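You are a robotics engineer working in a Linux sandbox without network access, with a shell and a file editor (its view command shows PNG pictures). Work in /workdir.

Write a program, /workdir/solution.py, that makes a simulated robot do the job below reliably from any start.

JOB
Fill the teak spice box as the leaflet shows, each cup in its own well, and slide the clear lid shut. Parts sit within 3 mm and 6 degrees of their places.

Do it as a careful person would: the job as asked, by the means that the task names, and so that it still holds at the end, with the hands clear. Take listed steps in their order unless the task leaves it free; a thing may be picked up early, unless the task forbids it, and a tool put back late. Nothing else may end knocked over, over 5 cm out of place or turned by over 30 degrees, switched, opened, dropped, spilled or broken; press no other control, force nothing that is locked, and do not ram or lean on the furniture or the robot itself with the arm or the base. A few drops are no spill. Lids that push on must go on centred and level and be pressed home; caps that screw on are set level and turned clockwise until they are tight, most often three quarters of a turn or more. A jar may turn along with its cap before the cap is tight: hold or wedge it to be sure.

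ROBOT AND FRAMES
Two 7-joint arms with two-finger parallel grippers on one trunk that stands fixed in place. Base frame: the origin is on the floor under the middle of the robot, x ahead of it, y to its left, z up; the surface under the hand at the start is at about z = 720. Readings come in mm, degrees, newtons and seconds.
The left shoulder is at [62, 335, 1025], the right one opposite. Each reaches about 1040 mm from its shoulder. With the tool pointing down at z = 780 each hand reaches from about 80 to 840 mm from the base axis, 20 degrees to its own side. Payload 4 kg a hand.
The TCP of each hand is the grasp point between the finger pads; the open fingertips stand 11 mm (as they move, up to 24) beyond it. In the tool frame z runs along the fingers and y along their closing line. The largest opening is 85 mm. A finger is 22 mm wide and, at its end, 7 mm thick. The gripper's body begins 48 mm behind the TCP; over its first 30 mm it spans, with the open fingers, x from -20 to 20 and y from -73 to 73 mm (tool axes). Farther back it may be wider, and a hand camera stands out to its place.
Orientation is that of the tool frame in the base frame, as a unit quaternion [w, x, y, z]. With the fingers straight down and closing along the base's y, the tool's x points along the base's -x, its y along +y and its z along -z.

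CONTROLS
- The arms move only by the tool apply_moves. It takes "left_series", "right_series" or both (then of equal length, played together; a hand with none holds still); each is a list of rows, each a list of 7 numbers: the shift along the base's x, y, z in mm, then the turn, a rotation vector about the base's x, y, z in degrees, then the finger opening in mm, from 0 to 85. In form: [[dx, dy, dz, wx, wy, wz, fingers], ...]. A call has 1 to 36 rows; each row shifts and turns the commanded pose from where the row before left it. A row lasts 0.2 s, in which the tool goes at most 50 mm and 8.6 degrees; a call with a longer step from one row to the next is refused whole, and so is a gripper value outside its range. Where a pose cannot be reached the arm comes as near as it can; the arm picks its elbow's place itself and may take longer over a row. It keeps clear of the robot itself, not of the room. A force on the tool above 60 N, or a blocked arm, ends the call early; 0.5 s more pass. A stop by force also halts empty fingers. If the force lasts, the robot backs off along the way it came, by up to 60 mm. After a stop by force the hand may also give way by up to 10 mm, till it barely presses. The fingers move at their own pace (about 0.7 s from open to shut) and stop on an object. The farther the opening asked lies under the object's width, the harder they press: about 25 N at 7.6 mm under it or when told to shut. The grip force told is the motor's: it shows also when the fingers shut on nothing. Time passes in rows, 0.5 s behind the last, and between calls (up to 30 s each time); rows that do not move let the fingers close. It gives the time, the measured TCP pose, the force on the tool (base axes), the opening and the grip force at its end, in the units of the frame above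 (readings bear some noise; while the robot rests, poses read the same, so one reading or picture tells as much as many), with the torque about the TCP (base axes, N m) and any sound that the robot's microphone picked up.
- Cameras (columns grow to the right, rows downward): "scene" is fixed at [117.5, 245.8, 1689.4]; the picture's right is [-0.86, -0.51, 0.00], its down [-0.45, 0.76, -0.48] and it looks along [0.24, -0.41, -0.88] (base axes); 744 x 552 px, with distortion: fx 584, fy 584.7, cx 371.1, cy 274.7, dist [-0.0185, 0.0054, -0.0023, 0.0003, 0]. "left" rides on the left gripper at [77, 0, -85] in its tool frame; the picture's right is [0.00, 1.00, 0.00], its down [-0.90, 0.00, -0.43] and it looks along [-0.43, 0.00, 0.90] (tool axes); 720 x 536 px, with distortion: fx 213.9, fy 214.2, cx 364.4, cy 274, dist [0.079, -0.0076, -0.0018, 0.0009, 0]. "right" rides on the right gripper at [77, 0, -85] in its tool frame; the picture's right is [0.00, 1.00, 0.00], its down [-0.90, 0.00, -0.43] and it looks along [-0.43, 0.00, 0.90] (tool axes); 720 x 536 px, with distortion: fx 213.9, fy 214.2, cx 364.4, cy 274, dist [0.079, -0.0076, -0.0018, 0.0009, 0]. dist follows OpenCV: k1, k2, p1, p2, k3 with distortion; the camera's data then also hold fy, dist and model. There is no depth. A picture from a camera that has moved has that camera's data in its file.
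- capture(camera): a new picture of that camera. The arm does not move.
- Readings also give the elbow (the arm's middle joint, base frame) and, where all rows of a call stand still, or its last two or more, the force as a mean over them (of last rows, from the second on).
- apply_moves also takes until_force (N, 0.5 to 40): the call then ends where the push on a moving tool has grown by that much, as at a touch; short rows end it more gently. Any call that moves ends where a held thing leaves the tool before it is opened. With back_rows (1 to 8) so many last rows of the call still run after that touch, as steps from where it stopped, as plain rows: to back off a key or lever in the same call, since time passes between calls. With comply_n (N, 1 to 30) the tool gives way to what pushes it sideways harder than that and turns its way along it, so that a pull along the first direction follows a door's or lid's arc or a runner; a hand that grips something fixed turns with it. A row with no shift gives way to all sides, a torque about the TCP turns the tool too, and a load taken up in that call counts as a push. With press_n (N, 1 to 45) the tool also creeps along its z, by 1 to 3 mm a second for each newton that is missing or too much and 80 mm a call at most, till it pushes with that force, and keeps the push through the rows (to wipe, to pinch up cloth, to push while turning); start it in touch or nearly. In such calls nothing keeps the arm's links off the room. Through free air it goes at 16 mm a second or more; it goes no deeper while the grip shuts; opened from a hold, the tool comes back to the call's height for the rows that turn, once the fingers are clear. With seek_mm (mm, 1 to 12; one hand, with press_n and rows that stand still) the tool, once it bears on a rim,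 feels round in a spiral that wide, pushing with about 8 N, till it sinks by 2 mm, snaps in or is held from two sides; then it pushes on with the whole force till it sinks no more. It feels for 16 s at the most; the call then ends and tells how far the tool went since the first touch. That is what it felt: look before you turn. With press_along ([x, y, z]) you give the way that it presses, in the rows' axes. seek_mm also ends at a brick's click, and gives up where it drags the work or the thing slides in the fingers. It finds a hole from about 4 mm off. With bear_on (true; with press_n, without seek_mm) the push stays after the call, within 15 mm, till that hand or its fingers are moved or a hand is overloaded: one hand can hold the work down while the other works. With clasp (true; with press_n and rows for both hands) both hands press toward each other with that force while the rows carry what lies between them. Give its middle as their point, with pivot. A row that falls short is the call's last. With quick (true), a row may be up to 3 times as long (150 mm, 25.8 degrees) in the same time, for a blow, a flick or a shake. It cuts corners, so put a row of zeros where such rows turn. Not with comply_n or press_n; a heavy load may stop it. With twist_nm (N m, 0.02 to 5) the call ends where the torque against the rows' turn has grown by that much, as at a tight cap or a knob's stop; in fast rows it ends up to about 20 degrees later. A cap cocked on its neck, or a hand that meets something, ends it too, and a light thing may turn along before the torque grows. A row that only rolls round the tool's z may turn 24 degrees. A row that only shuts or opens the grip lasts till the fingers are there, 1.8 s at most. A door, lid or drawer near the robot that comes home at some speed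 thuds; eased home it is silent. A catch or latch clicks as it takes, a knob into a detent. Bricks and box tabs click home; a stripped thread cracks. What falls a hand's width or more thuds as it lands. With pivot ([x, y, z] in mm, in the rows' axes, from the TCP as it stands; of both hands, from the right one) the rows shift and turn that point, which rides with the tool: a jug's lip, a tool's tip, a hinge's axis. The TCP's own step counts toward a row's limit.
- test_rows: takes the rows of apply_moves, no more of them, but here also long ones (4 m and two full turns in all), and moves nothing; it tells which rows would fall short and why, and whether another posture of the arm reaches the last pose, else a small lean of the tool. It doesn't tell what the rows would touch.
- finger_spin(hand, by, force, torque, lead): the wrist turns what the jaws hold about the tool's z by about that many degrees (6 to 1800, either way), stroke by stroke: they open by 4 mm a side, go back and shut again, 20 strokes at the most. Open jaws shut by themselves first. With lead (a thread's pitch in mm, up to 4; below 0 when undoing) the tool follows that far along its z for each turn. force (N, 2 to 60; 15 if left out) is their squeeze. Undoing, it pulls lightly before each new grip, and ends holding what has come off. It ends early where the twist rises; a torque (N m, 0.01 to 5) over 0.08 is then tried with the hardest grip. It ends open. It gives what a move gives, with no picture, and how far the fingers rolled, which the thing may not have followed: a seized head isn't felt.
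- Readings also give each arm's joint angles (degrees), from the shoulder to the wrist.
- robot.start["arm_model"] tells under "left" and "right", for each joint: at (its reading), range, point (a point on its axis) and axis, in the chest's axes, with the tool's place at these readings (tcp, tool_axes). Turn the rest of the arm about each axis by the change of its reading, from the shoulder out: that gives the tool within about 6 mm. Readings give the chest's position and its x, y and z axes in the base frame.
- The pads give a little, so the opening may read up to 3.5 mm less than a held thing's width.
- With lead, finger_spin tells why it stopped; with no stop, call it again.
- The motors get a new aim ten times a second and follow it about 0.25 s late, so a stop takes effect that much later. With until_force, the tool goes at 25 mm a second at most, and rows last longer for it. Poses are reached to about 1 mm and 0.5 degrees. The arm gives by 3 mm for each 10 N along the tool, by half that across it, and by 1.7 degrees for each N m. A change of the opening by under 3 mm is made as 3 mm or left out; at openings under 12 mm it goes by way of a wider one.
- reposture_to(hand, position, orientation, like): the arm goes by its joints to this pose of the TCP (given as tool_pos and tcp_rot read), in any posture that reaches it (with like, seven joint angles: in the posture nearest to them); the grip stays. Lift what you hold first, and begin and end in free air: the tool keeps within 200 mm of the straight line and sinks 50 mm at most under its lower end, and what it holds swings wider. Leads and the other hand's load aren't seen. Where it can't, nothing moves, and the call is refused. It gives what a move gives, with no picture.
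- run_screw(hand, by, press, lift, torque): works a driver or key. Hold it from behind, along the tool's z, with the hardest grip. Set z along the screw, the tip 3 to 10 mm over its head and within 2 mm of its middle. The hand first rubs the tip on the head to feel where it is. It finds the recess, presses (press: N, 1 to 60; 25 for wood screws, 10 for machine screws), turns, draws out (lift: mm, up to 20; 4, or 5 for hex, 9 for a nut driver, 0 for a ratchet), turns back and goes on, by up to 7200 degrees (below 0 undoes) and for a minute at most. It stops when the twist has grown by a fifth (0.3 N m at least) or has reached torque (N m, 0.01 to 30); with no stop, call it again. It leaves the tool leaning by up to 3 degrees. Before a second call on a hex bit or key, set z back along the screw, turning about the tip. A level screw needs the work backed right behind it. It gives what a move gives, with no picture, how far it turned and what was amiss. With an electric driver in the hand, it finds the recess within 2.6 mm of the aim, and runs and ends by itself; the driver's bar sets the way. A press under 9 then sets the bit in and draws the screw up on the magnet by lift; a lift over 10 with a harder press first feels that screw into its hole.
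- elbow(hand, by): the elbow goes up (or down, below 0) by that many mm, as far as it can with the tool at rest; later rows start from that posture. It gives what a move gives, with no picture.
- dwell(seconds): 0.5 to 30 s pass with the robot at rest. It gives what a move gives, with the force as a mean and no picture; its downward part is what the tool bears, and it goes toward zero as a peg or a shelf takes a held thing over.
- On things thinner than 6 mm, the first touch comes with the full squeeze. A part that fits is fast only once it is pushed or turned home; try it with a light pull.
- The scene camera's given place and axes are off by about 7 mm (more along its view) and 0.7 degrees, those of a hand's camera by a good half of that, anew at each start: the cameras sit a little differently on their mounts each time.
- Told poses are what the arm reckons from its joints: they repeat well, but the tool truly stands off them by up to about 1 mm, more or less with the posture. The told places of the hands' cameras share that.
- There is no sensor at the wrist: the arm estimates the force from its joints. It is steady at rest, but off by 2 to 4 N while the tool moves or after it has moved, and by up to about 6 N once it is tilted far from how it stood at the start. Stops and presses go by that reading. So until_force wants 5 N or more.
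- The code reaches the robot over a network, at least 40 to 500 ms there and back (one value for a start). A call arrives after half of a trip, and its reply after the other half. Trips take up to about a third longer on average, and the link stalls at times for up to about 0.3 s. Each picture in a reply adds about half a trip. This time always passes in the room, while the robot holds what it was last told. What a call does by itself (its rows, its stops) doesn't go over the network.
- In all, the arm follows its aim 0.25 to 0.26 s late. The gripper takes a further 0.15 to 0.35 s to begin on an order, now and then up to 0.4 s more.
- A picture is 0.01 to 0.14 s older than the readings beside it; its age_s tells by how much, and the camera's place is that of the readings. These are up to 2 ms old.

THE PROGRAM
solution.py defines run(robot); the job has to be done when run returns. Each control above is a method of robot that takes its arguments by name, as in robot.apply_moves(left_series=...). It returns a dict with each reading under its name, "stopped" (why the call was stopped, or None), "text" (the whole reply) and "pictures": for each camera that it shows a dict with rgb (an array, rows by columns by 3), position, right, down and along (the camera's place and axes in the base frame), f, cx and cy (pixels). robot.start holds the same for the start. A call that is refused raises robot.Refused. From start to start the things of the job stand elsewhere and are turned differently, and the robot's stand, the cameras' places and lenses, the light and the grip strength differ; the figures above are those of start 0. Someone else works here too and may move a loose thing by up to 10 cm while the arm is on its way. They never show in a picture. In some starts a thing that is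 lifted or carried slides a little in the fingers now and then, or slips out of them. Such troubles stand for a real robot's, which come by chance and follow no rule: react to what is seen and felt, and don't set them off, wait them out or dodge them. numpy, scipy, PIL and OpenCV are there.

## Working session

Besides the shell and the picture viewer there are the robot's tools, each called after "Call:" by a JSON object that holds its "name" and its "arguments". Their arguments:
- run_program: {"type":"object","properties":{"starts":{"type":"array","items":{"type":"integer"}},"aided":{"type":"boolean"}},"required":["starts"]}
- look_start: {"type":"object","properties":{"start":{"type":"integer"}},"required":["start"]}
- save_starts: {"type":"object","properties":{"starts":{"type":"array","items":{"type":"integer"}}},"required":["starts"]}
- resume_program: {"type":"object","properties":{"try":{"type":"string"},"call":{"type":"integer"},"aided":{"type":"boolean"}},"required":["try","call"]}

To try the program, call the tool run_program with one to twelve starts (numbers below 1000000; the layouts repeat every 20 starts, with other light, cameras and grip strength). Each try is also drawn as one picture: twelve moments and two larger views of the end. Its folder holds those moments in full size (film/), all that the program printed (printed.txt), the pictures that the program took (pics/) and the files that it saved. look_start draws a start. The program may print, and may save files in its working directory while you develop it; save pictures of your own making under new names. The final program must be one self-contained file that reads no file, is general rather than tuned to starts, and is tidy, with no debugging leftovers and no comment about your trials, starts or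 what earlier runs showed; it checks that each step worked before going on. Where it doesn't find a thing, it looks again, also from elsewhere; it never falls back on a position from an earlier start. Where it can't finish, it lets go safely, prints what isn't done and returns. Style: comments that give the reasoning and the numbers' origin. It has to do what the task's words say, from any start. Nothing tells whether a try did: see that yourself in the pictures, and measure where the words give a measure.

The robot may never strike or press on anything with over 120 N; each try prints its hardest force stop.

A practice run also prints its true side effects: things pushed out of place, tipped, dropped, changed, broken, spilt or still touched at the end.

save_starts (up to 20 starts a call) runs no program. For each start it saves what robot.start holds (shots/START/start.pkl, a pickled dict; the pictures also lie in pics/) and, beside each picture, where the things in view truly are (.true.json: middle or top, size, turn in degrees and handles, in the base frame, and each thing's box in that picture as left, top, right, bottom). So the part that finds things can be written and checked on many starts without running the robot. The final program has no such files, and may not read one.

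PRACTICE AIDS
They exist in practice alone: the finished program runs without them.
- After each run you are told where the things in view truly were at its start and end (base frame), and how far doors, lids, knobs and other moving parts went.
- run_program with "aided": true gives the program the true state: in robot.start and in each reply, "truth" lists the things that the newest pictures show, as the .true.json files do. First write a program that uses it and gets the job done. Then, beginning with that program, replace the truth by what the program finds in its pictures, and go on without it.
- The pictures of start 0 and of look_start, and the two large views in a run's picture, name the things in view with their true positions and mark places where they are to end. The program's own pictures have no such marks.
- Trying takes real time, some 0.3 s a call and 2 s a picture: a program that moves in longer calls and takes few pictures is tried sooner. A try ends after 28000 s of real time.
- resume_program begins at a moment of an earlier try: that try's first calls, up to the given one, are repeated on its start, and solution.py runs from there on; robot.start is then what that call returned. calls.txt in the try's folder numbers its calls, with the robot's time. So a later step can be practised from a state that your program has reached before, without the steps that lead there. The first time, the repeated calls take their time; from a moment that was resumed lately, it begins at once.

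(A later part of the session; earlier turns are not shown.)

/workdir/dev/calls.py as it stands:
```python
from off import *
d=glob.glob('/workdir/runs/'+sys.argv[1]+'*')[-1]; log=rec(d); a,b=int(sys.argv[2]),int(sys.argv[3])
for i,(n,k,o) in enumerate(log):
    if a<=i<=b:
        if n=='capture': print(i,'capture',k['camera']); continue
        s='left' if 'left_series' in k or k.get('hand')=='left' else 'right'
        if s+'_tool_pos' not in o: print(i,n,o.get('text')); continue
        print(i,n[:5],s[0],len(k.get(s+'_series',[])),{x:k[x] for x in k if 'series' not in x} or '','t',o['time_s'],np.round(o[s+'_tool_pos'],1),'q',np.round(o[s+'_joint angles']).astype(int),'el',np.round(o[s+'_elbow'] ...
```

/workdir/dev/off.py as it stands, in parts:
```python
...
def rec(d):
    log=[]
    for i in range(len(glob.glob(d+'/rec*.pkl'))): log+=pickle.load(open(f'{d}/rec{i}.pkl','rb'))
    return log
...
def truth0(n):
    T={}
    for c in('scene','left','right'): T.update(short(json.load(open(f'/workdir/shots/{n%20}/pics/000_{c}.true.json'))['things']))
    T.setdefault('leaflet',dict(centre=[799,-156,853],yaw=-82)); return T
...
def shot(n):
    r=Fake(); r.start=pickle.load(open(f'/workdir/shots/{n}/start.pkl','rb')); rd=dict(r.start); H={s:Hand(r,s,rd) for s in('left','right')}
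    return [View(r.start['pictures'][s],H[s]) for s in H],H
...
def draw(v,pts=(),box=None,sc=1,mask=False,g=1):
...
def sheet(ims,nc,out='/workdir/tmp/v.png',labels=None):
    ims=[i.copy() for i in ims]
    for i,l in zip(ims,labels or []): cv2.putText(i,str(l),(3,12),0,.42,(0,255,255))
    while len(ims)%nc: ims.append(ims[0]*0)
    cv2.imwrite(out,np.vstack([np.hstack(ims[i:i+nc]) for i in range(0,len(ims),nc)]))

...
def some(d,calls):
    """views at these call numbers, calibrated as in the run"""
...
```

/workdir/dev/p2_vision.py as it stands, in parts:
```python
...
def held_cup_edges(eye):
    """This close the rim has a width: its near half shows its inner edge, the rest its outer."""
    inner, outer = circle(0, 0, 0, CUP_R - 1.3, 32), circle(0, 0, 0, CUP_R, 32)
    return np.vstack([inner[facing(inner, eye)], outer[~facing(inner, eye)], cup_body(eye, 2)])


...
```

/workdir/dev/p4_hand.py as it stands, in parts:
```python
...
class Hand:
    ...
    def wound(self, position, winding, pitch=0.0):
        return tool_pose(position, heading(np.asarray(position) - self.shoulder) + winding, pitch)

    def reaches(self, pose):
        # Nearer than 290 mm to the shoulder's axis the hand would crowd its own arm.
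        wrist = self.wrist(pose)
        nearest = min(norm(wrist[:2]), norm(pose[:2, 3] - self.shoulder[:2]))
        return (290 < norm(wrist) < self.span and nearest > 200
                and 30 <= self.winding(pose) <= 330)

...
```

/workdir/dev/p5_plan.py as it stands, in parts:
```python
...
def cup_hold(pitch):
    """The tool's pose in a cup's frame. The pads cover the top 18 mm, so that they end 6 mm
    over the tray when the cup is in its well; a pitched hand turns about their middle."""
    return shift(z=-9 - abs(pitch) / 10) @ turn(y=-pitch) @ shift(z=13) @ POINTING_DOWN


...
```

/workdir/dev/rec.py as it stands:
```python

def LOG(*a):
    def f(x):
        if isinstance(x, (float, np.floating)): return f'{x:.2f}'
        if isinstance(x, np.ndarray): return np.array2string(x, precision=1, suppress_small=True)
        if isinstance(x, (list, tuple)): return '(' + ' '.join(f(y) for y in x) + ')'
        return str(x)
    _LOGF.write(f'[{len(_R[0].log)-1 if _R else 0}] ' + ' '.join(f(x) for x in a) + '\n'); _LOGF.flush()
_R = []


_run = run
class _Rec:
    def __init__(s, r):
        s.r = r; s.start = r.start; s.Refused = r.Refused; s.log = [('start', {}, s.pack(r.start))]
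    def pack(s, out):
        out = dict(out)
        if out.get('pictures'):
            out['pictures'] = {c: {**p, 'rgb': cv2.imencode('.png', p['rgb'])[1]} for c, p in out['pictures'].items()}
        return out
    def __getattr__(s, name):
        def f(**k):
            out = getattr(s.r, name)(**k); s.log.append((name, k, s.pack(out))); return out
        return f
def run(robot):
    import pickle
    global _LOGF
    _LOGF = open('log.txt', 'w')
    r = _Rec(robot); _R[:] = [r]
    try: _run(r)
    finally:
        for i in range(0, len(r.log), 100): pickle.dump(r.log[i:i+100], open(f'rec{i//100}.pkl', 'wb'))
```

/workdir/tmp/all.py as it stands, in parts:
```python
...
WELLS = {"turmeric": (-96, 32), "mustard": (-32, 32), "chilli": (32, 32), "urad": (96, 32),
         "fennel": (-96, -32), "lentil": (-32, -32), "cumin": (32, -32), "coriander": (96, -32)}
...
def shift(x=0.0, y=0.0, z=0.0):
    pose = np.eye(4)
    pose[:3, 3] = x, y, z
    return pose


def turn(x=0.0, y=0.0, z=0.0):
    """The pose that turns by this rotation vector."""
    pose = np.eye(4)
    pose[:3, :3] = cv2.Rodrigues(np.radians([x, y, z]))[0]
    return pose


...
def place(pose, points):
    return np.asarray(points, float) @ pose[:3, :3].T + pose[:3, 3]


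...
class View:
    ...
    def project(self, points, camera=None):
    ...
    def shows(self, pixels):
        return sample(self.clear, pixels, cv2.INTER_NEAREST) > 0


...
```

```bash
cd /workdir/dev; cat > t18.py <<'E'
from off import *
V=some('010_start52',[33,36,54,57,62,65])
ims=[]
for v in V:
    cup=v.tool@inv(cup_hold(0))
    c=v.project(cup[:3,3])
    ims.append(draw(v,[place(cup,held_cup_edges(place(inv(cup),v.eye))[:,:3])],(c[0]-70,c[1]-85,140,140),3))
sheet(ims,3)
E
python3 t18.py; grep -h -v "^\[[0-9]*\] \(box support\|resync\|cups\)" ../runs/010_start46/log.txt | cut -c1-150 | head -150
```

```text
[20] mount right [-1.4  1.6 -7.6 -0.3  0.2  0. ]
[20] mount left [ -1.9   3.4 -12.7  -0.2  -0.1   0.1]
[20] board 0.50
[20] leaflet 0.67
[20] lid (0.45 0.31 0.21 0.11) [ 326.6 -486.6  733.9]
[20] plan turmeric right 6.49 58.00 0.00 -45.00
[23] cup refit 0.56 [-1.   0.1 -0.1] 0.00 (turmeric 1.33)
[25] cup refit 0.61 [-0.6  0.7 -0.1] 0.00 (turmeric 2.28)
[31] in hand 0.52 [-0.4  0.1 -8.7] -0.57 0.77
[31] well hovering 49.31 [0.3 0.2] 0.42 [-0.2  0.2 -0.2]
[34] in hand 0.50 [ 4.5  0.2 -4.6] -2.52 0.48
[34] well touching -6.84 [ 5.7 -0.3] 2.18 [ 0.2 -0.8  0.8]
[36] in hand 0.48 [-0.  -0.3 -0.5] -2.07 0.42
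[36] well pressed -7.62 [ 6.6 -0.4] 4.29 [-1.  -0.8  8. ]
[39] in hand 0.49 [-3.2 -0.4  5.8] 6.24 0.73
[39] well hovering 25.81 [-1.5 -0.5] 1.82 [-0.3  0.  -1.9]
[42] in hand 0.46 [ 2.3  0.1 -3.9] -3.71 0.47
[42] well touching -5.14 [ 5.3 -0.1] 3.64 [-0.9 -1.3  3.7]
[44] in hand 0.47 [ 0.6  0.  -0.8] -0.76 0.45
[44] well pressed -5.90 [6.1 0. ] 4.29 [-1.7 -1.7  7.5]
[47] in hand 0.48 [-4.4  0.5  5.4] 1.72 0.76
[47] well hovering 25.28 [0.3 0.1] 2.80 [ 1.1 -0.1 -1.8]
[50] in hand 0.49 [ 4.5 -0.3 -4.8] -1.19 0.47
[50] well touching -5.91 [ 5.  -0.1] 1.62 [1.  0.2 2.6]
[52] in hand 0.49 [-0.5 -0.4 -0.2] -2.45 0.44
[52] well pressed -6.26 [ 5.7 -0.5] 4.01 [ 0.6 -0.4  7. ]
[55] in hand 0.48 [-2.   0.3  4.4] 5.77 0.75
[55] well hovering 24.38 [-0.1 -0.3] 1.88 [-1.1 -0.5 -2.2]
[58] in hand 0.48 [ 2.7  0.  -4.3] -4.71 0.45
[58] well touching -5.86 [ 6.  -0.5] 4.57 [-0.6 -1.1  3.3]
[60] in hand 0.47 [-0.1 -0.1 -0.4] -1.06 0.45
[60] well pressed -6.19 [ 6.4 -0.5] 5.53 [-1.7 -1.5  7.5]
[62] SETBACK the cup does not go into its well
[66] in hand 0.57 [-3.  -0.2  5.8] 4.06 0.78
[90] board 0.56
[90] leaflet 0.64
[90] lid (0.49 0.11 0.11 0.10) [ 326.5 -486.6  733.1]
[90] plan turmeric right 6.49 58.00 0.00 -45.00
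[93] cup refit 0.55 [ 0.   0.3 -1.7] 0.00 (turmeric 1.05)
[95] cup refit 0.62 [-0.3  0.2 -1.7] 0.00 (turmeric 2.47)
[101] in hand 0.60 [ 0.5  0.2 -2.8] -0.10 0.73
[101] well hovering 54.89 [0.5 0.6] 0.43 [ 0.8 -0.3 -0.3]
[104] in hand 0.56 [ 0.  -0.3  1. ] 2.13 0.75
[104] well touching 8.68 [-2.1 -0.1] 2.24 [-0.6 -0.4  1.7]
[106] in hand 0.52 [ 4.7  0.  -6.2] -5.90 0.51
[106] well pressed -7.48 [ 6.6 -0. ] 3.79 [-2.5  0.   8.3]
[109] in hand 0.49 [-4.  -0.3  6.3] 5.59 0.74
[109] well hovering 25.87 [-1.6  0.4] 1.82 [ 0.6 -0.4 -2.3]
[112] in hand 0.48 [ 4.   0.4 -5.2] -4.30 0.48
[112] well touching -6.09 [6.7 0.5] 4.34 [ 0.9 -1.1  1.6]
[114] in hand 0.47 [-0.2 -0.1  0.3] -0.28 0.49
[114] well pressed -6.10 [6.5 0.6] 4.30 [-0.2 -1.9  7.4]
[117] in hand 0.47 [-1.7 -0.1  1.1] 5.87 0.71
[117] well hovering 22.55 [1.3 0.8] 1.36 [-0.3 -0.2 -1.9]
[120] in hand 0.42 [ 1.8  0.3 -0.6] -5.09 0.54
[120] well touching -2.86 [5.6 0.3] 5.20 [ 0.3 -1.   0.1]
[123] seated? turmeric 0.71 [-0.9  1.5]
[123] plan mustard left 5.25 58.00 0.00 -120.00
[127] cup refit 0.72 [ 0.4  2.2 -3.4] 25.83 (mustard 0.60)
[129] cup refit 0.74 [ 0.5  2.1 -2.6] 25.03 (mustard 1.30)
[135] in hand 0.59 [ 0.1 -0.2 -1.5] -2.33 0.77
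[135] well hovering 56.49 [ 1.  -0.1] 2.33 [0.7 0.1 0.2]
[138] in hand 0.46 [ 4.5 -0.  -6.5] -6.71 0.42
[138] well touching -7.77 [ 7.5 -0.1] 6.94 [ 0.3 -1.4  2.4]
[140] in hand 0.44 [-0.   0.1  0.1] 0.52 0.48
[140] well pressed -7.67 [7.1 0. ] 6.38 [-0.8  0.3  7.7]
[143] in hand 0.66 [-3.8  0.2  7.7] 6.46 0.73
[143] well hovering 27.22 [-1.2  0.1] 0.25 [ 1.  -0.2 -2. ]
[146] in hand 0.51 [ 2.8 -0.2 -4.2] -2.97 0.44
[146] well touching -4.59 [ 4.8 -0.5] 2.84 [-1.3  0.1  3.4]
[148] in hand 0.50 [ 0.7  0.2 -1.1] -1.29 0.48
[148] well pressed -5.82 [ 6.2 -0.3] 4.16 [-2.2  0.9  6.8]
[151] in hand 0.65 [-2.9 -0.3  5.3] 4.98 0.72
[151] well hovering 24.43 [ 0.4 -0.6] 0.65 [-1.3 -0.9 -1.1]
[154] in hand 0.51 [ 2.3 -0.1 -3.6] -3.35 0.50
[154] well touching -4.27 [4.8 0. ] 3.07 [ 0.4 -1.3  2.7]
[156] in hand 0.51 [ 0.2  0.2 -0.3] -0.03 0.48
[156] well pressed -4.51 [4.8 0.1] 3.03 [-0.7 -0.1  7.3]
[159] in hand 0.67 [-2.  -0.   3.5] 3.85 0.77
[159] well hovering 23.35 [1.  0.1] 0.87 [ 0.9 -1.7 -2.1]
[162] in hand 0.50 [ 2.4 -0.  -3.5] -4.59 0.44
[162] well touching -4.69 [5.2 0.6] 4.39 [ 0.1 -0.6  2.3]
[164] in hand 0.49 [ 0.9 -0.2 -1.8] -0.95 0.46
[164] well pressed -6.22 [6.8 0.6] 5.27 [-1.2  0.9  7.9]
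[166] SETBACK the cup does not go into its well
[171] in hand 0.57 [-2.6  0.2  5.4] 5.92 0.77
[192] board 0.54
[192] leaflet 0.70
[192] lid (0.52 0.23 0.11 0.10) [ 326.7 -486.7  734.5]
[192] plan mustard left 5.25 58.00 0.00 -120.00
[195] cup refit 0.70 [1.1 0.4 0.3] 0.00 (mustard 0.66)
[197] cup refit 0.72 [0.6 0.1 0.3] 0.00 (mustard 1.23)
[204] in hand 0.58 [ 0.6 -0.2 -1.9] 1.30 0.80
[204] well hovering 56.60 [-0.6 -0.8] 1.28 [-0.7 -0.4  0.5]
[207] in hand 0.46 [ 2.5  0.1 -3.2] -3.78 0.50
[207] well touching -4.53 [ 4.9 -0.5] 3.92 [-1.4  0.1  3.5]
[209] in hand 0.45 [ 0.4 -0.  -0.4] -0.07 0.55
[209] well pressed -4.90 [ 5.1 -0.5] 3.88 [-2.6  1.8  8.5]
[212] in hand 0.68 [-2.8 -0.3  4.1] 4.10 0.83
[212] well hovering 23.26 [-0.8 -0.6] 0.12 [-1.3  0.1 -1.9]
[215] in hand 0.47 [ 2.4  0.3 -2.6] -3.02 0.52
[215] well touching -3.79 [ 4.  -0.1] 2.91 [-1.4  0.   2.3]
[218] seated? mustard 0.79 [ 0.3 -0. ]
[218] plan chilli left 4.29 58.00 0.00 -120.00
[220] cup refit 0.68 [0.4 0.1 0.1] 0.00 (chilli 0.37)
[222] cup refit 0.72 [-0.1 -0.1  0.1] 0.00 (chilli 1.77)
[228] in hand 0.57 [ 0.6 -0.3 -0.9] 0.89 0.79
[228] well hovering 56.38 [-0.6  0.1] 0.93 [-1.1 -1.2  0.5]
[231] in hand 0.44 [ 0.4 -0.2 -0.4] -0.24 0.55
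[231] well touching -1.30 [-0.2  0.3] 0.09 [ 0.2 -1.7  3.5]
[234] seated? chilli 0.71 [0.6 0.5]
[234] plan urad right 7.84 58.00 0.00 -45.00
[239] cup refit 0.48 [0.6 0.6 2.1] 0.00 (urad 0.78)
[241] cup refit 0.49 [1.  0.6 2.1] 0.00 (urad 1.77)
[247] in hand 0.49 [ 4.5  0.1 -1.7] 5.53 0.67
[247] well hovering 55.13 [ 1.  -0.2] 5.38 [ 0.7 -0.8 -0.2]
[250] in hand 0.47 [ 3.4 -0.  -2.1] -4.13 0.53
[250] well touching -1.44 [ 6.5 -0.3] 4.25 [ 0.9 -0.4  1.3]
[252] in hand 0.45 [ 2.9 -0.  -9.1] -3.56 0.62
[252] well pressed -10.28 [12.3 -0.3] 7.65 [-0.5 -0.8  7.8]
[255] in hand 0.43 [-3.8 -0.3  7.7] 9.35 0.70
[255] well hovering 27.10 [ 1.7 -0.4] 1.60 [ 0.   0.4 -1.2]
[258] in hand 0.39 [ 3.3  0.  -6.5] -12.46 0.49
[258] well touching -7.56 [11.8  0.1] 12.27 [-0.5 -1.1  2.2]
[260] in hand 0.42 [-2.9 -0.3  8.2] -2.92 0.45
[260] well pressed -2.08 [ 9.2 -0.1] 15.09 [-1.1 -1.9  6.7]
[263] in hand 0.48 [-1.5  0.5 -0.5] 9.90 0.71
[263] well hovering 19.55 [1.8 0. ] 5.30 [ 1.3 -0.3 -2.1]
[266] in hand 0.53 [1.3 1.  2.6] -3.91 0.58
[266] well touching 0.61 [4.1 0.9] 4.05 [-0.6 -0.1 -0.1]
[270] seated? urad 0.52 [0.3 2.7]
[270] plan fennel right 6.42 58.00 0.00 -45.00
[272] cup refit 0.57 [-0.   0.9 -0.6] 0.00 (fennel 1.02)
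[274] cup refit 0.65 [-0.3  0.3 -0.6] 0.00 (fennel 1.31)
[281] in hand 0.54 [ 0.   0.  -4.7] -0.79 0.77
[281] well hovering 52.86 [ 0.7 -0.5] 0.28 [-0.6  0.   0. ]
[284] in hand 0.50 [ 3.6 -0.2 -4.9] -4.10 0.55
[284] well touching -6.35 [ 6.1 -0.8] 3.84 [1.  0.6 0.4]
[286] in hand 0.52 [-1.4 -1.3  2.7] -2.20 0.48
[286] well pressed -3.69 [ 5.8 -2.1] 5.95 [-0.3 -1.2  7.5]
[290] seated? fennel 0.64 [-0.4 -1.4]
[290] SETBACK the lentil is not to be seen
[314] board 0.57
[314] leaflet 0.68
[314] lid (0.45 0.31 0.23 0.10) [ 326.6 -487.   733.6]
[314] SETBACK no hand can get at the urad
```

View /workdir/tmp/v.png

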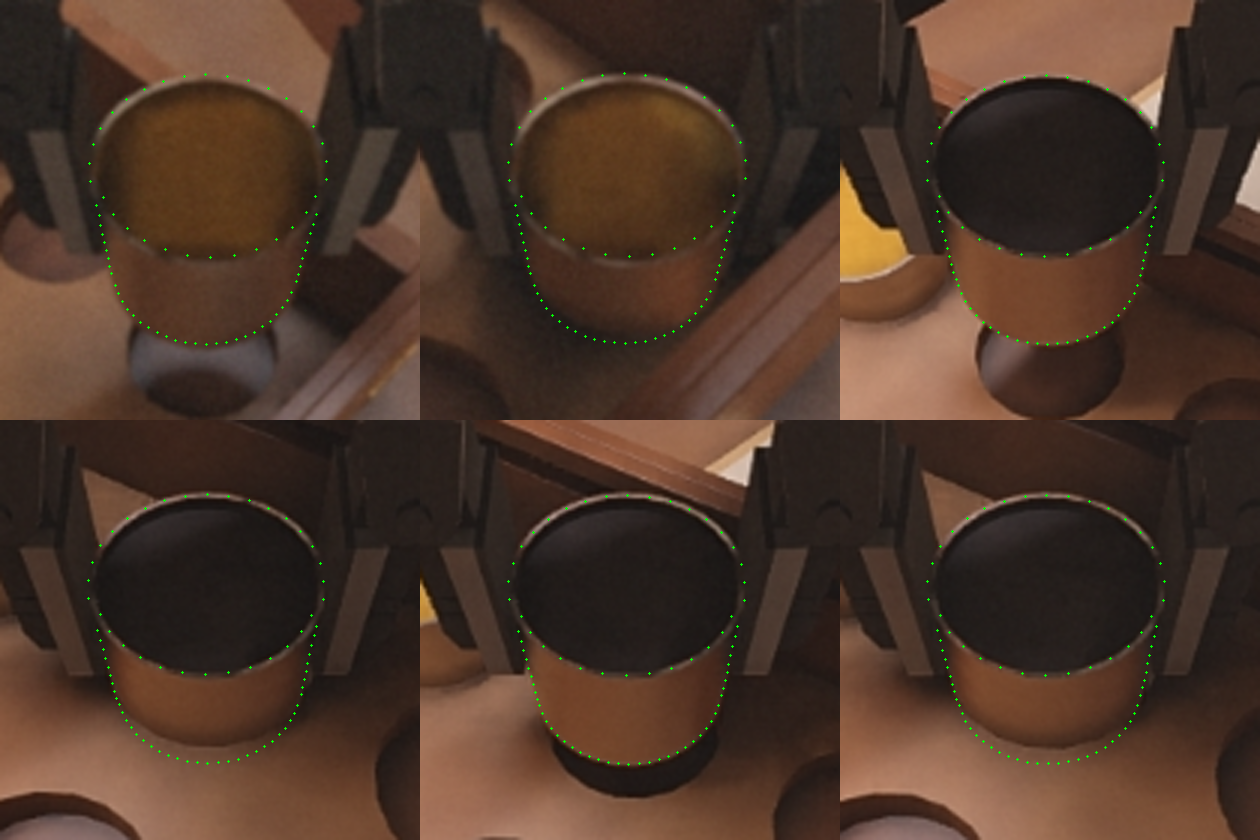

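```bash
cd /workdir/dev; for r in 40 58; do echo == $r; grep -h "SETBACK\|plan\|cups\|seated" ../runs/010_start$r/log.txt | cut -c1-420; done; python3 calls.py 010_start40 0 400 | grep -B2 -A1 "held thing" | cut -c1-230;  python3 calls.py 010_start58 0 400 | grep -B2 -A1 "held thing" | cut -c1-230; ls ../runs/010_start40
```

```text
== 40
[20] cups {'urad': (0.66, [579.0, -121.0, 737.0], 3), 'turmeric': (0.57, [265.0, -192.0, 736.0], 3), 'lentil': (0.53, [273.0, -31.0, 738.0], 6), 'mustard': (0.63, [363.0, 64.0, 746.0], 2), 'chilli': (0.65, [425.0, 0.0, 746.0], 6), 'fennel': (0.57, [289.0, 90.0, 738.0], 2), 'cumin': (0.61, [496.0, -5.0, 748.0], 2), 'coriander': (0.48, [458.0, 93.0, 745.0], 6)}
[20] plan turmeric left 7.69 58.00 0.00 -135.00
[63] SETBACK the cup does not go into its well
[66] SETBACK the left hand did not arrive: stopped in row 4 (left hand): the held thing left the tool; the commanded pose is now the measured one
[85] cups {'urad': (0.68, [580.0, -121.0, 737.0], 2), 'lentil': (0.57, [270.0, -33.0, 738.0], 2), 'chilli': (0.64, [425.0, 1.0, 746.0], 3), 'fennel': (0.56, [290.0, 90.0, 739.0], 3), 'mustard': (0.58, [364.0, 64.0, 745.0], 5), 'cumin': (0.61, [500.0, -5.0, 747.0], 9), 'coriander': (0.49, [457.0, 95.0, 742.0], 3), 'turmeric': (0.63, [435.0, -176.0, 762.0], 22)}
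[85] SETBACK no hand can get at the turmeric
[102] cups {'urad': (0.64, [579.0, -120.0, 736.0], 2), 'lentil': (0.58, [273.0, -30.0, 737.0], 5), 'chilli': (0.66, [424.0, 2.0, 747.0], 2), 'mustard': (0.63, [363.0, 64.0, 746.0], 4), 'fennel': (0.55, [289.0, 90.0, 738.0], 3), 'coriander': (0.47, [456.0, 93.0, 746.0], 4), 'cumin': (0.58, [496.0, -5.0, 748.0], 2), 'turmeric': (0.55, [434.0, -176.0, 761.0], 23)}
[102] SETBACK no hand can get at the turmeric
== 58
[16] cups {'fennel': (0.61, [327.0, 144.0, 738.0], 1), 'turmeric': (0.56, [379.0, 64.0, 747.0], 2), 'lentil': (0.6, [475.0, 99.0, 747.0], 1), 'cumin': (0.56, [530.0, 221.0, 751.0], 0), 'coriander': (0.44, [456.0, 244.0, 753.0], 2), 'urad': (0.6, [603.0, 63.0, 743.0], 23), 'mustard': (0.45, [550.0, 295.0, 747.0], 25)}
[16] plan turmeric right 6.63 58.00 0.00 45.00
[42] seated? turmeric 0.74 [-1.  -0.4]
[42] plan mustard left 5.17 58.00 0.00 -60.00
[54] SETBACK the left hand did not arrive: stopped in row 13 (left hand): the held thing left the tool; the commanded pose is now the measured one
[75] cups {'mustard': (0.64, [532.0, 153.0, 746.0], 2), 'lentil': (0.61, [475.0, 98.0, 750.0], 1), 'fennel': (0.58, [329.0, 142.0, 744.0], 2), 'chilli': (0.59, [393.0, 256.0, 749.0], 4), 'cumin': (0.59, [531.0, 220.0, 753.0], 1), 'turmeric': (0.62, [567.0, -131.0, 755.0], 3), 'urad': (0.54, [603.0, 63.0, 744.0], 23), 'coriander': (0.44, [457.0, 247.0, 748.0], 4)}
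[75] plan mustard left 5.22 58.00 0.00 -60.00
[100] seated? mustard 0.81 [ 0.2 -0.5]
[100] plan chilli left 4.11 58.00 0.00 -60.00
[111] SETBACK the left hand did not arrive: stopped in row 4 (left hand): the held thing left the tool; the commanded pose is now the measured one
[129] cups {'fennel': (0.59, [326.0, 143.0, 738.0], 3), 'lentil': (0.58, [475.0, 98.0, 747.0], 1), 'chilli': (0.64, [392.0, 256.0, 746.0], 1), 'cumin': (0.57, [531.0, 222.0, 751.0], 1), 'urad': (0.56, [603.0, 63.0, 742.0], 23), 'coriander': (0.44, [456.0, 246.0, 750.0], 0), 'mustard': (0.56, [501.0, -129.0, 756.0], 3), 'turmeric': (0.56, [566.0, -131.0, 756.0], 2)}
[129] plan chilli left 5.11 58.00 0.00 -60.00
[173] SETBACK the cup does not go into its well
[201] cups {'fennel': (0.62, [327.0, 144.0, 738.0], 1), 'lentil': (0.59, [475.0, 99.0, 747.0], 1), 'cumin': (0.59, [531.0, 222.0, 751.0], 2), 'coriander': (0.45, [456.0, 245.0, 753.0], 1), 'urad': (0.57, [603.0, 63.0, 743.0], 23), 'turmeric': (0.55, [569.0, -135.0, 750.0], 9), 'mustard': (0.62, [502.0, -131.0, 752.0], 3)}
[201] SETBACK no hand can get at the turmeric
64 apply l 1  t 127.4 [ 439.8 -177.7  803.9] q [54 56  2 62 -2 60 -1] el [ 269   52 1262] F [ 0.3  0.7 -1.3] op 44.0 
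65 apply l 3  t 128.8 [ 439.6 -177.6  843.4] q [54 53  2 60 -2 65 -2] el [ 263   62 1278] F [ 0.3  0.4 -1.1] op 44.0 
66 apply l 13  t 130.5 [ 422.9 -147.6  852.3] q [53 47  2 71 -2 60 -2] el [ 249   84 1309] F [-1.5  0.6 -0.9] op 34.4 stopped in row 4 (left hand): the held thing left the tool; the commanded pose is now the measured one
67 apply l 1  t 131.6 [ 422.8 -147.5  852.5] q [53 47  2 71 -2 60 -2] el [ 249   84 1309] F [-1.3  0.5 -1.3] op 34.4 
52 apply l 1  t 108.7 [549.6 305.6 764.8] q [-16  47  -5 100 -35  39  41] el [ 356  418 1311] F [-0.2  0.8  1.7] op 43.7 
53 apply l 4  t 110.4 [549.5 310.9 775.6] q [-16  46  -4 100 -34  40  40] el [ 350  418 1317] F [-0.1 -1.8 -1. ] op 43.7 
54 apply l 25  t 113.7 [527.3 115.2 845.2] q [ 17  36   0  98 -18  41  23] el [ 299  261 1364] F [ 0.8  0.4 -0.2] op 34.4 stopped in row 13 (left hand): the held thing left the tool; the commanded pose is now the measured one
55 apply l 1  t 114.7 [527.  114.8 845.7] q [ 17  36   0  98 -18  41  23] el [ 299  262 1364] F [ 1.5  0.8 -0.2] op 34.4 
--
109 apply l 1  t 220.9 [392.6 257.7 769.2] q [ 17  34   7 127 -11  20  14] el [ 285  266 1374] F [0.4 0.3 2.5] op 44.1 
110 apply l 4  t 222.6 [392.7 257.8 781. ] q [ 18  32   8 126 -10  22  13] el [ 274  268 1382] F [ 1.  -0.4 -0.7] op 44.1 
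111 apply l 23  t 224.0 [392.3 257.3 851.5] q [ 21  22  11 123  -7  36  10] el [ 208  280 1415] F [ 1.1 -0.7  0.9] op 33.6 stopped in row 4 (left hand): the held thing left the tool; the commanded pose is now the measured one
112 apply l 1  t 225.1 [392.3 257.3 851.1] q [ 21  22  11 123  -7  36  10] el [ 209  280 1415] F [ 1.  -0.6  0.8] op 33.6 
calls.txt
film
film.png
log.txt
pics
printed.txt
rec0.pkl
rec1.pkl
solution.py
```

```bash
cd /workdir/dev; cat > t19.py <<'E'
from off import *
V,H=shot(0)
v0={v.hand.side:v for v in V}
P=[]
for n in range(20):
    T=truth0(n); P+=[T[k]['centre'][:2] for k in WELLS if k in T]
P=np.array(P); print(P.min(0),P.max(0))
L=np.array([truth0(n)['lid']['centre'][:2] for n in range(20)]); print('lid',L.min(0),L.max(0))
L=np.array([truth0(n)['box']['centre'][:2] for n in range(20)]); print('box',L.min(0),L.max(0))
xs=np.arange(740,160,-30); ys=np.arange(460,-700,-20)
G=np.stack([*np.meshgrid(xs,ys,indexing='ij'),np.full((len(xs),len(ys)),760)],-1)
def cover(tours,ahead=0,aside=0,turned=0):
    c=0
    for s,tour in tours.items():
        for x,y,z,w,p in tour:
            tool=H[s].wound((x+ahead,y+aside,z),w+turned,p)
            if not H[s].reaches(tool): print('no reach',s,x,y)
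            cam=tool@inv(v0[s].tool)@v0[s].camera
            d=cam[:3,3]-G
            c=c+(v0[s].shows(v0[s].project(G,cam))&(norm(d[...,:2],axis=-1)<np.tan(np.radians(55))*d[...,2]))
    return c
def show(c):
    for x,r in zip(xs,c): print(x,''.join(map(str,r)))
if __name__=='__main__':
    show(cover({'left':[(450,200,980,70,-10),(450,20,930,130,-10)],'right':[(450,10,950,250,-10),(450,-150,930,190,-10),(450,-310,930,130,-10),(450,-500,980,200,-10)]}))
    h=np.zeros(G.shape[:2],int)
    for x,y in P: h[abs(xs-x).argmin(),abs(ys-y).argmin()]+=1
    show(h)
E
python3 t19.py
```

```text
[ 221. -304.] [631. 296.]
lid [ 326. -602.] [ 600. -360.]
box [ 391. -286.] [474. -90.]
740 0000000010111123333333333223333233222222210000000000000000
710 0000000122111113333333333233344544333333333221111111111100
680 0000001222111112333333333334445644333333333322111111111111
650 0000012222211112333333333444456554333333333333211111111111
620 0000111222221112223333454444666655333333333333311111111111
590 0001111222232222222344454456666655433333333333332111111111
560 0111111122223332222344455556666665433333333333332211111111
530 1111111122223333344444444466666665333333333333332221111111
500 1111111112223334444444444455555545333333333333332222211111
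470 1111111112223444444444444455555445433222233222222222221111
440 0000011111224444444444444455554555433322222222222222222111
410 0000001111224444444444444456655555443332222222222222222211
380 0000111111123444444444444445544444333333312222222222222221
350 1111111111123444444444444443334444333332223322222222221121
320 1111111111113433333344444432343444333221012222222222221100
290 1111111111211233333444444332234454222100012222222222221000
260 1111111111111233344444433332222333311100022222222222222000
230 1111111111111122444444333322222332121000122222222222221000
200 1111111111111112334443333222222322121001101122222222211100
170 1111111111111113333233332222222322120010001111111110000110
740 0000000000000000000000000000000000000000000000000000000000
710 0000000000000000000000000000000000000000000000000000000000
680 0000000000000000000000000000000000000000000000000000000000
650 0000000000000000000000000000000000000000000000000000000000
620 0000000000000000012000011100100000000000000000000000000000
590 0000000000000110000210000010011000000000000000000000000000
560 0000000010001011011001110000100010000000000000000000000000
530 0000000000001010222121000000000000000010000000000000000000
500 0000000000221101110011110010000000000000000000000000000000
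470 0000000000010320204010020000000000000000000000000000000000
440 0000000000101010201011011001000000000000000000000000000000
410 0000000000011210011210000000000000000000000000000000000000
380 0000000000210100301232210000000000000000000000000000000000
350 0000000000000001011111011010100010000000000000000000000000
320 0000000000001121200000011000001000000000000000000000000000
290 0000000000000110204111210011000100000000000000000000000000
260 0000000000001210100100120101101001000000000000000000000000
230 0000000000000000000000000000010000000000000000000000000000
200 0000000000000000000000000000000000000000000000000000000000
170 0000000000000000000000000000000000000000000000000000000000
```

```bash
cd /workdir/dev; cat > t20.py <<'E'
from t19 import *
tours={'left':[(480,280,1000,250,-10),(420,220,980,160,-10),(450,120,950,70,-10),(420,20,930,160,-10)],
'right':[(450,10,950,250,-10),(420,-130,950,150,-10),(480,-230,930,80,-10),(430,-340,950,180,-10),(450,-450,960,260,-10),(430,-540,980,140,-10)]}
show(cover(tours)); show(cover(tours,30,-60,50))
E
python3 t20.py
```

```text
[ 221. -304.] [631. 296.]
lid [ 326. -602.] [ 600. -360.]
box [ 391. -286.] [474. -90.]
740 2222222222333434333333444343222111112223333333222222222222
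710 2222222233344445333333444334222221122233333333222222222222
680 2222222333444555443334444322322322233344443333222222222222
650 2222223334445666655545554444455444434555555555333333333332
620 2222222344555666655556554444555544444455555555433333333333
590 2222222345556666666445665565555444454445555555443333333332
560 2222223344466666555555667666666654555444444555543333332222
530 2233333344455666665556666776666665555444444455544333222222
500 2222222334555555566677777888766668555544444555544333322222
470 2222222223555555566677777777777677756555555555544433333333
440 1111122233566666666677776777777777744555555555544433333333
410 1111133223566666666677766777777888664555555555544433333333
380 2223333333456666666667766777767766555455555555544433333332
350 2333333333355666666667656776556555444555555555434333333332
320 3333333333245666666664556666665454444435555555433233333322
290 3333333333223466666643356665556664444443555555321122333222
260 2233333333222435555433346544556665654443444554300012221221
230 1222333333222122554333354444566656665433344433300111221111
200 1122223333321112344333444444556666555222233222210111121111
170 1112222233321113234323333333444444442322322221102111111111
740 1111111111112333211111223222222333334444455444433333222111
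710 1111111111334454443334344444344443344445555554444333222222
680 2222222223344444444544556556655444444555555555444332222223
650 2222222243444444455544556666666667455555555555554432222333
620 2222222345554444445555567666666666877765555555555432233333
590 2222222345555555555555577766666687886666666555555553333333
560 2222222445555555555566666655557687677666666555555554333333
530 2222222445555555555666666665566686677766666555555554433333
500 2222222445555555566666666666667786677877777755554444334322
470 2222222445555555666666666678777787778876666654444433333322
440 2222223445555566666666667778777787778877666643444443333322
410 2222223345555666655455556666688776666666665543444444443311
380 2222222235555545555555446666667776666665566655444444443222
350 2222222222223344455665445566655676665455566664444444442211
320 2222222111222244556666554555554546665455457544444444432221
290 1222211111222234566666655555543335554445554444444443322211
260 1221111111222335444456665555543323354444323234444333222211
230 1011111112223333444444455456543322343332222233323322222211
200 0011111112233333344433334444443322332221111223211111222211
170 0001111122122222222333333342113322322210011112111111111211
```

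```bash
cd /workdir/dev; cat > t21.py <<'E'
from off import *
d='/workdir/runs/010_start40'
log=rec(d); caps=[i for i,(n,k,o) in enumerate(log) if n=='capture' and 67<i<=85]; print(caps)
V=some(d,caps)
T={}
for v in V: T.update(v.truth)
print(T['turmeric'],T['box'])
box=shift(*T['box']['centre'][:2],728.6)@turn(z=T['box']['yaw']); print(place(inv(box),T['turmeric']['centre']))
ims=[]
for v in V:
    c=v.project(np.array(T['turmeric']['centre'],float)); ims.append(draw(v,[],(c[0]-70,c[1]-70,140,140),3))
sheet(ims,3)
E
python3 t21.py
```

```text
[71, 73, 78, 81, 83, 85]
{'name': 'turmeric cup', 'centre': [434.0, -176.0, 761.0], 'size': [44.0, 44.0, 36.0], 'yaw': -162.0, 'tilt': 22, 'foot_top_z': [734.0, 789.0]} {'name': 'teak spice box', 'centre': [398.0, -269.0, 759.0], 'size': [282.0, 154.0, 60.0], 'yaw': -96.0, 'tilt': 0, 'foot_top_z': [729.0, 789.0]}
[-96.25  26.08  32.4 ]
```

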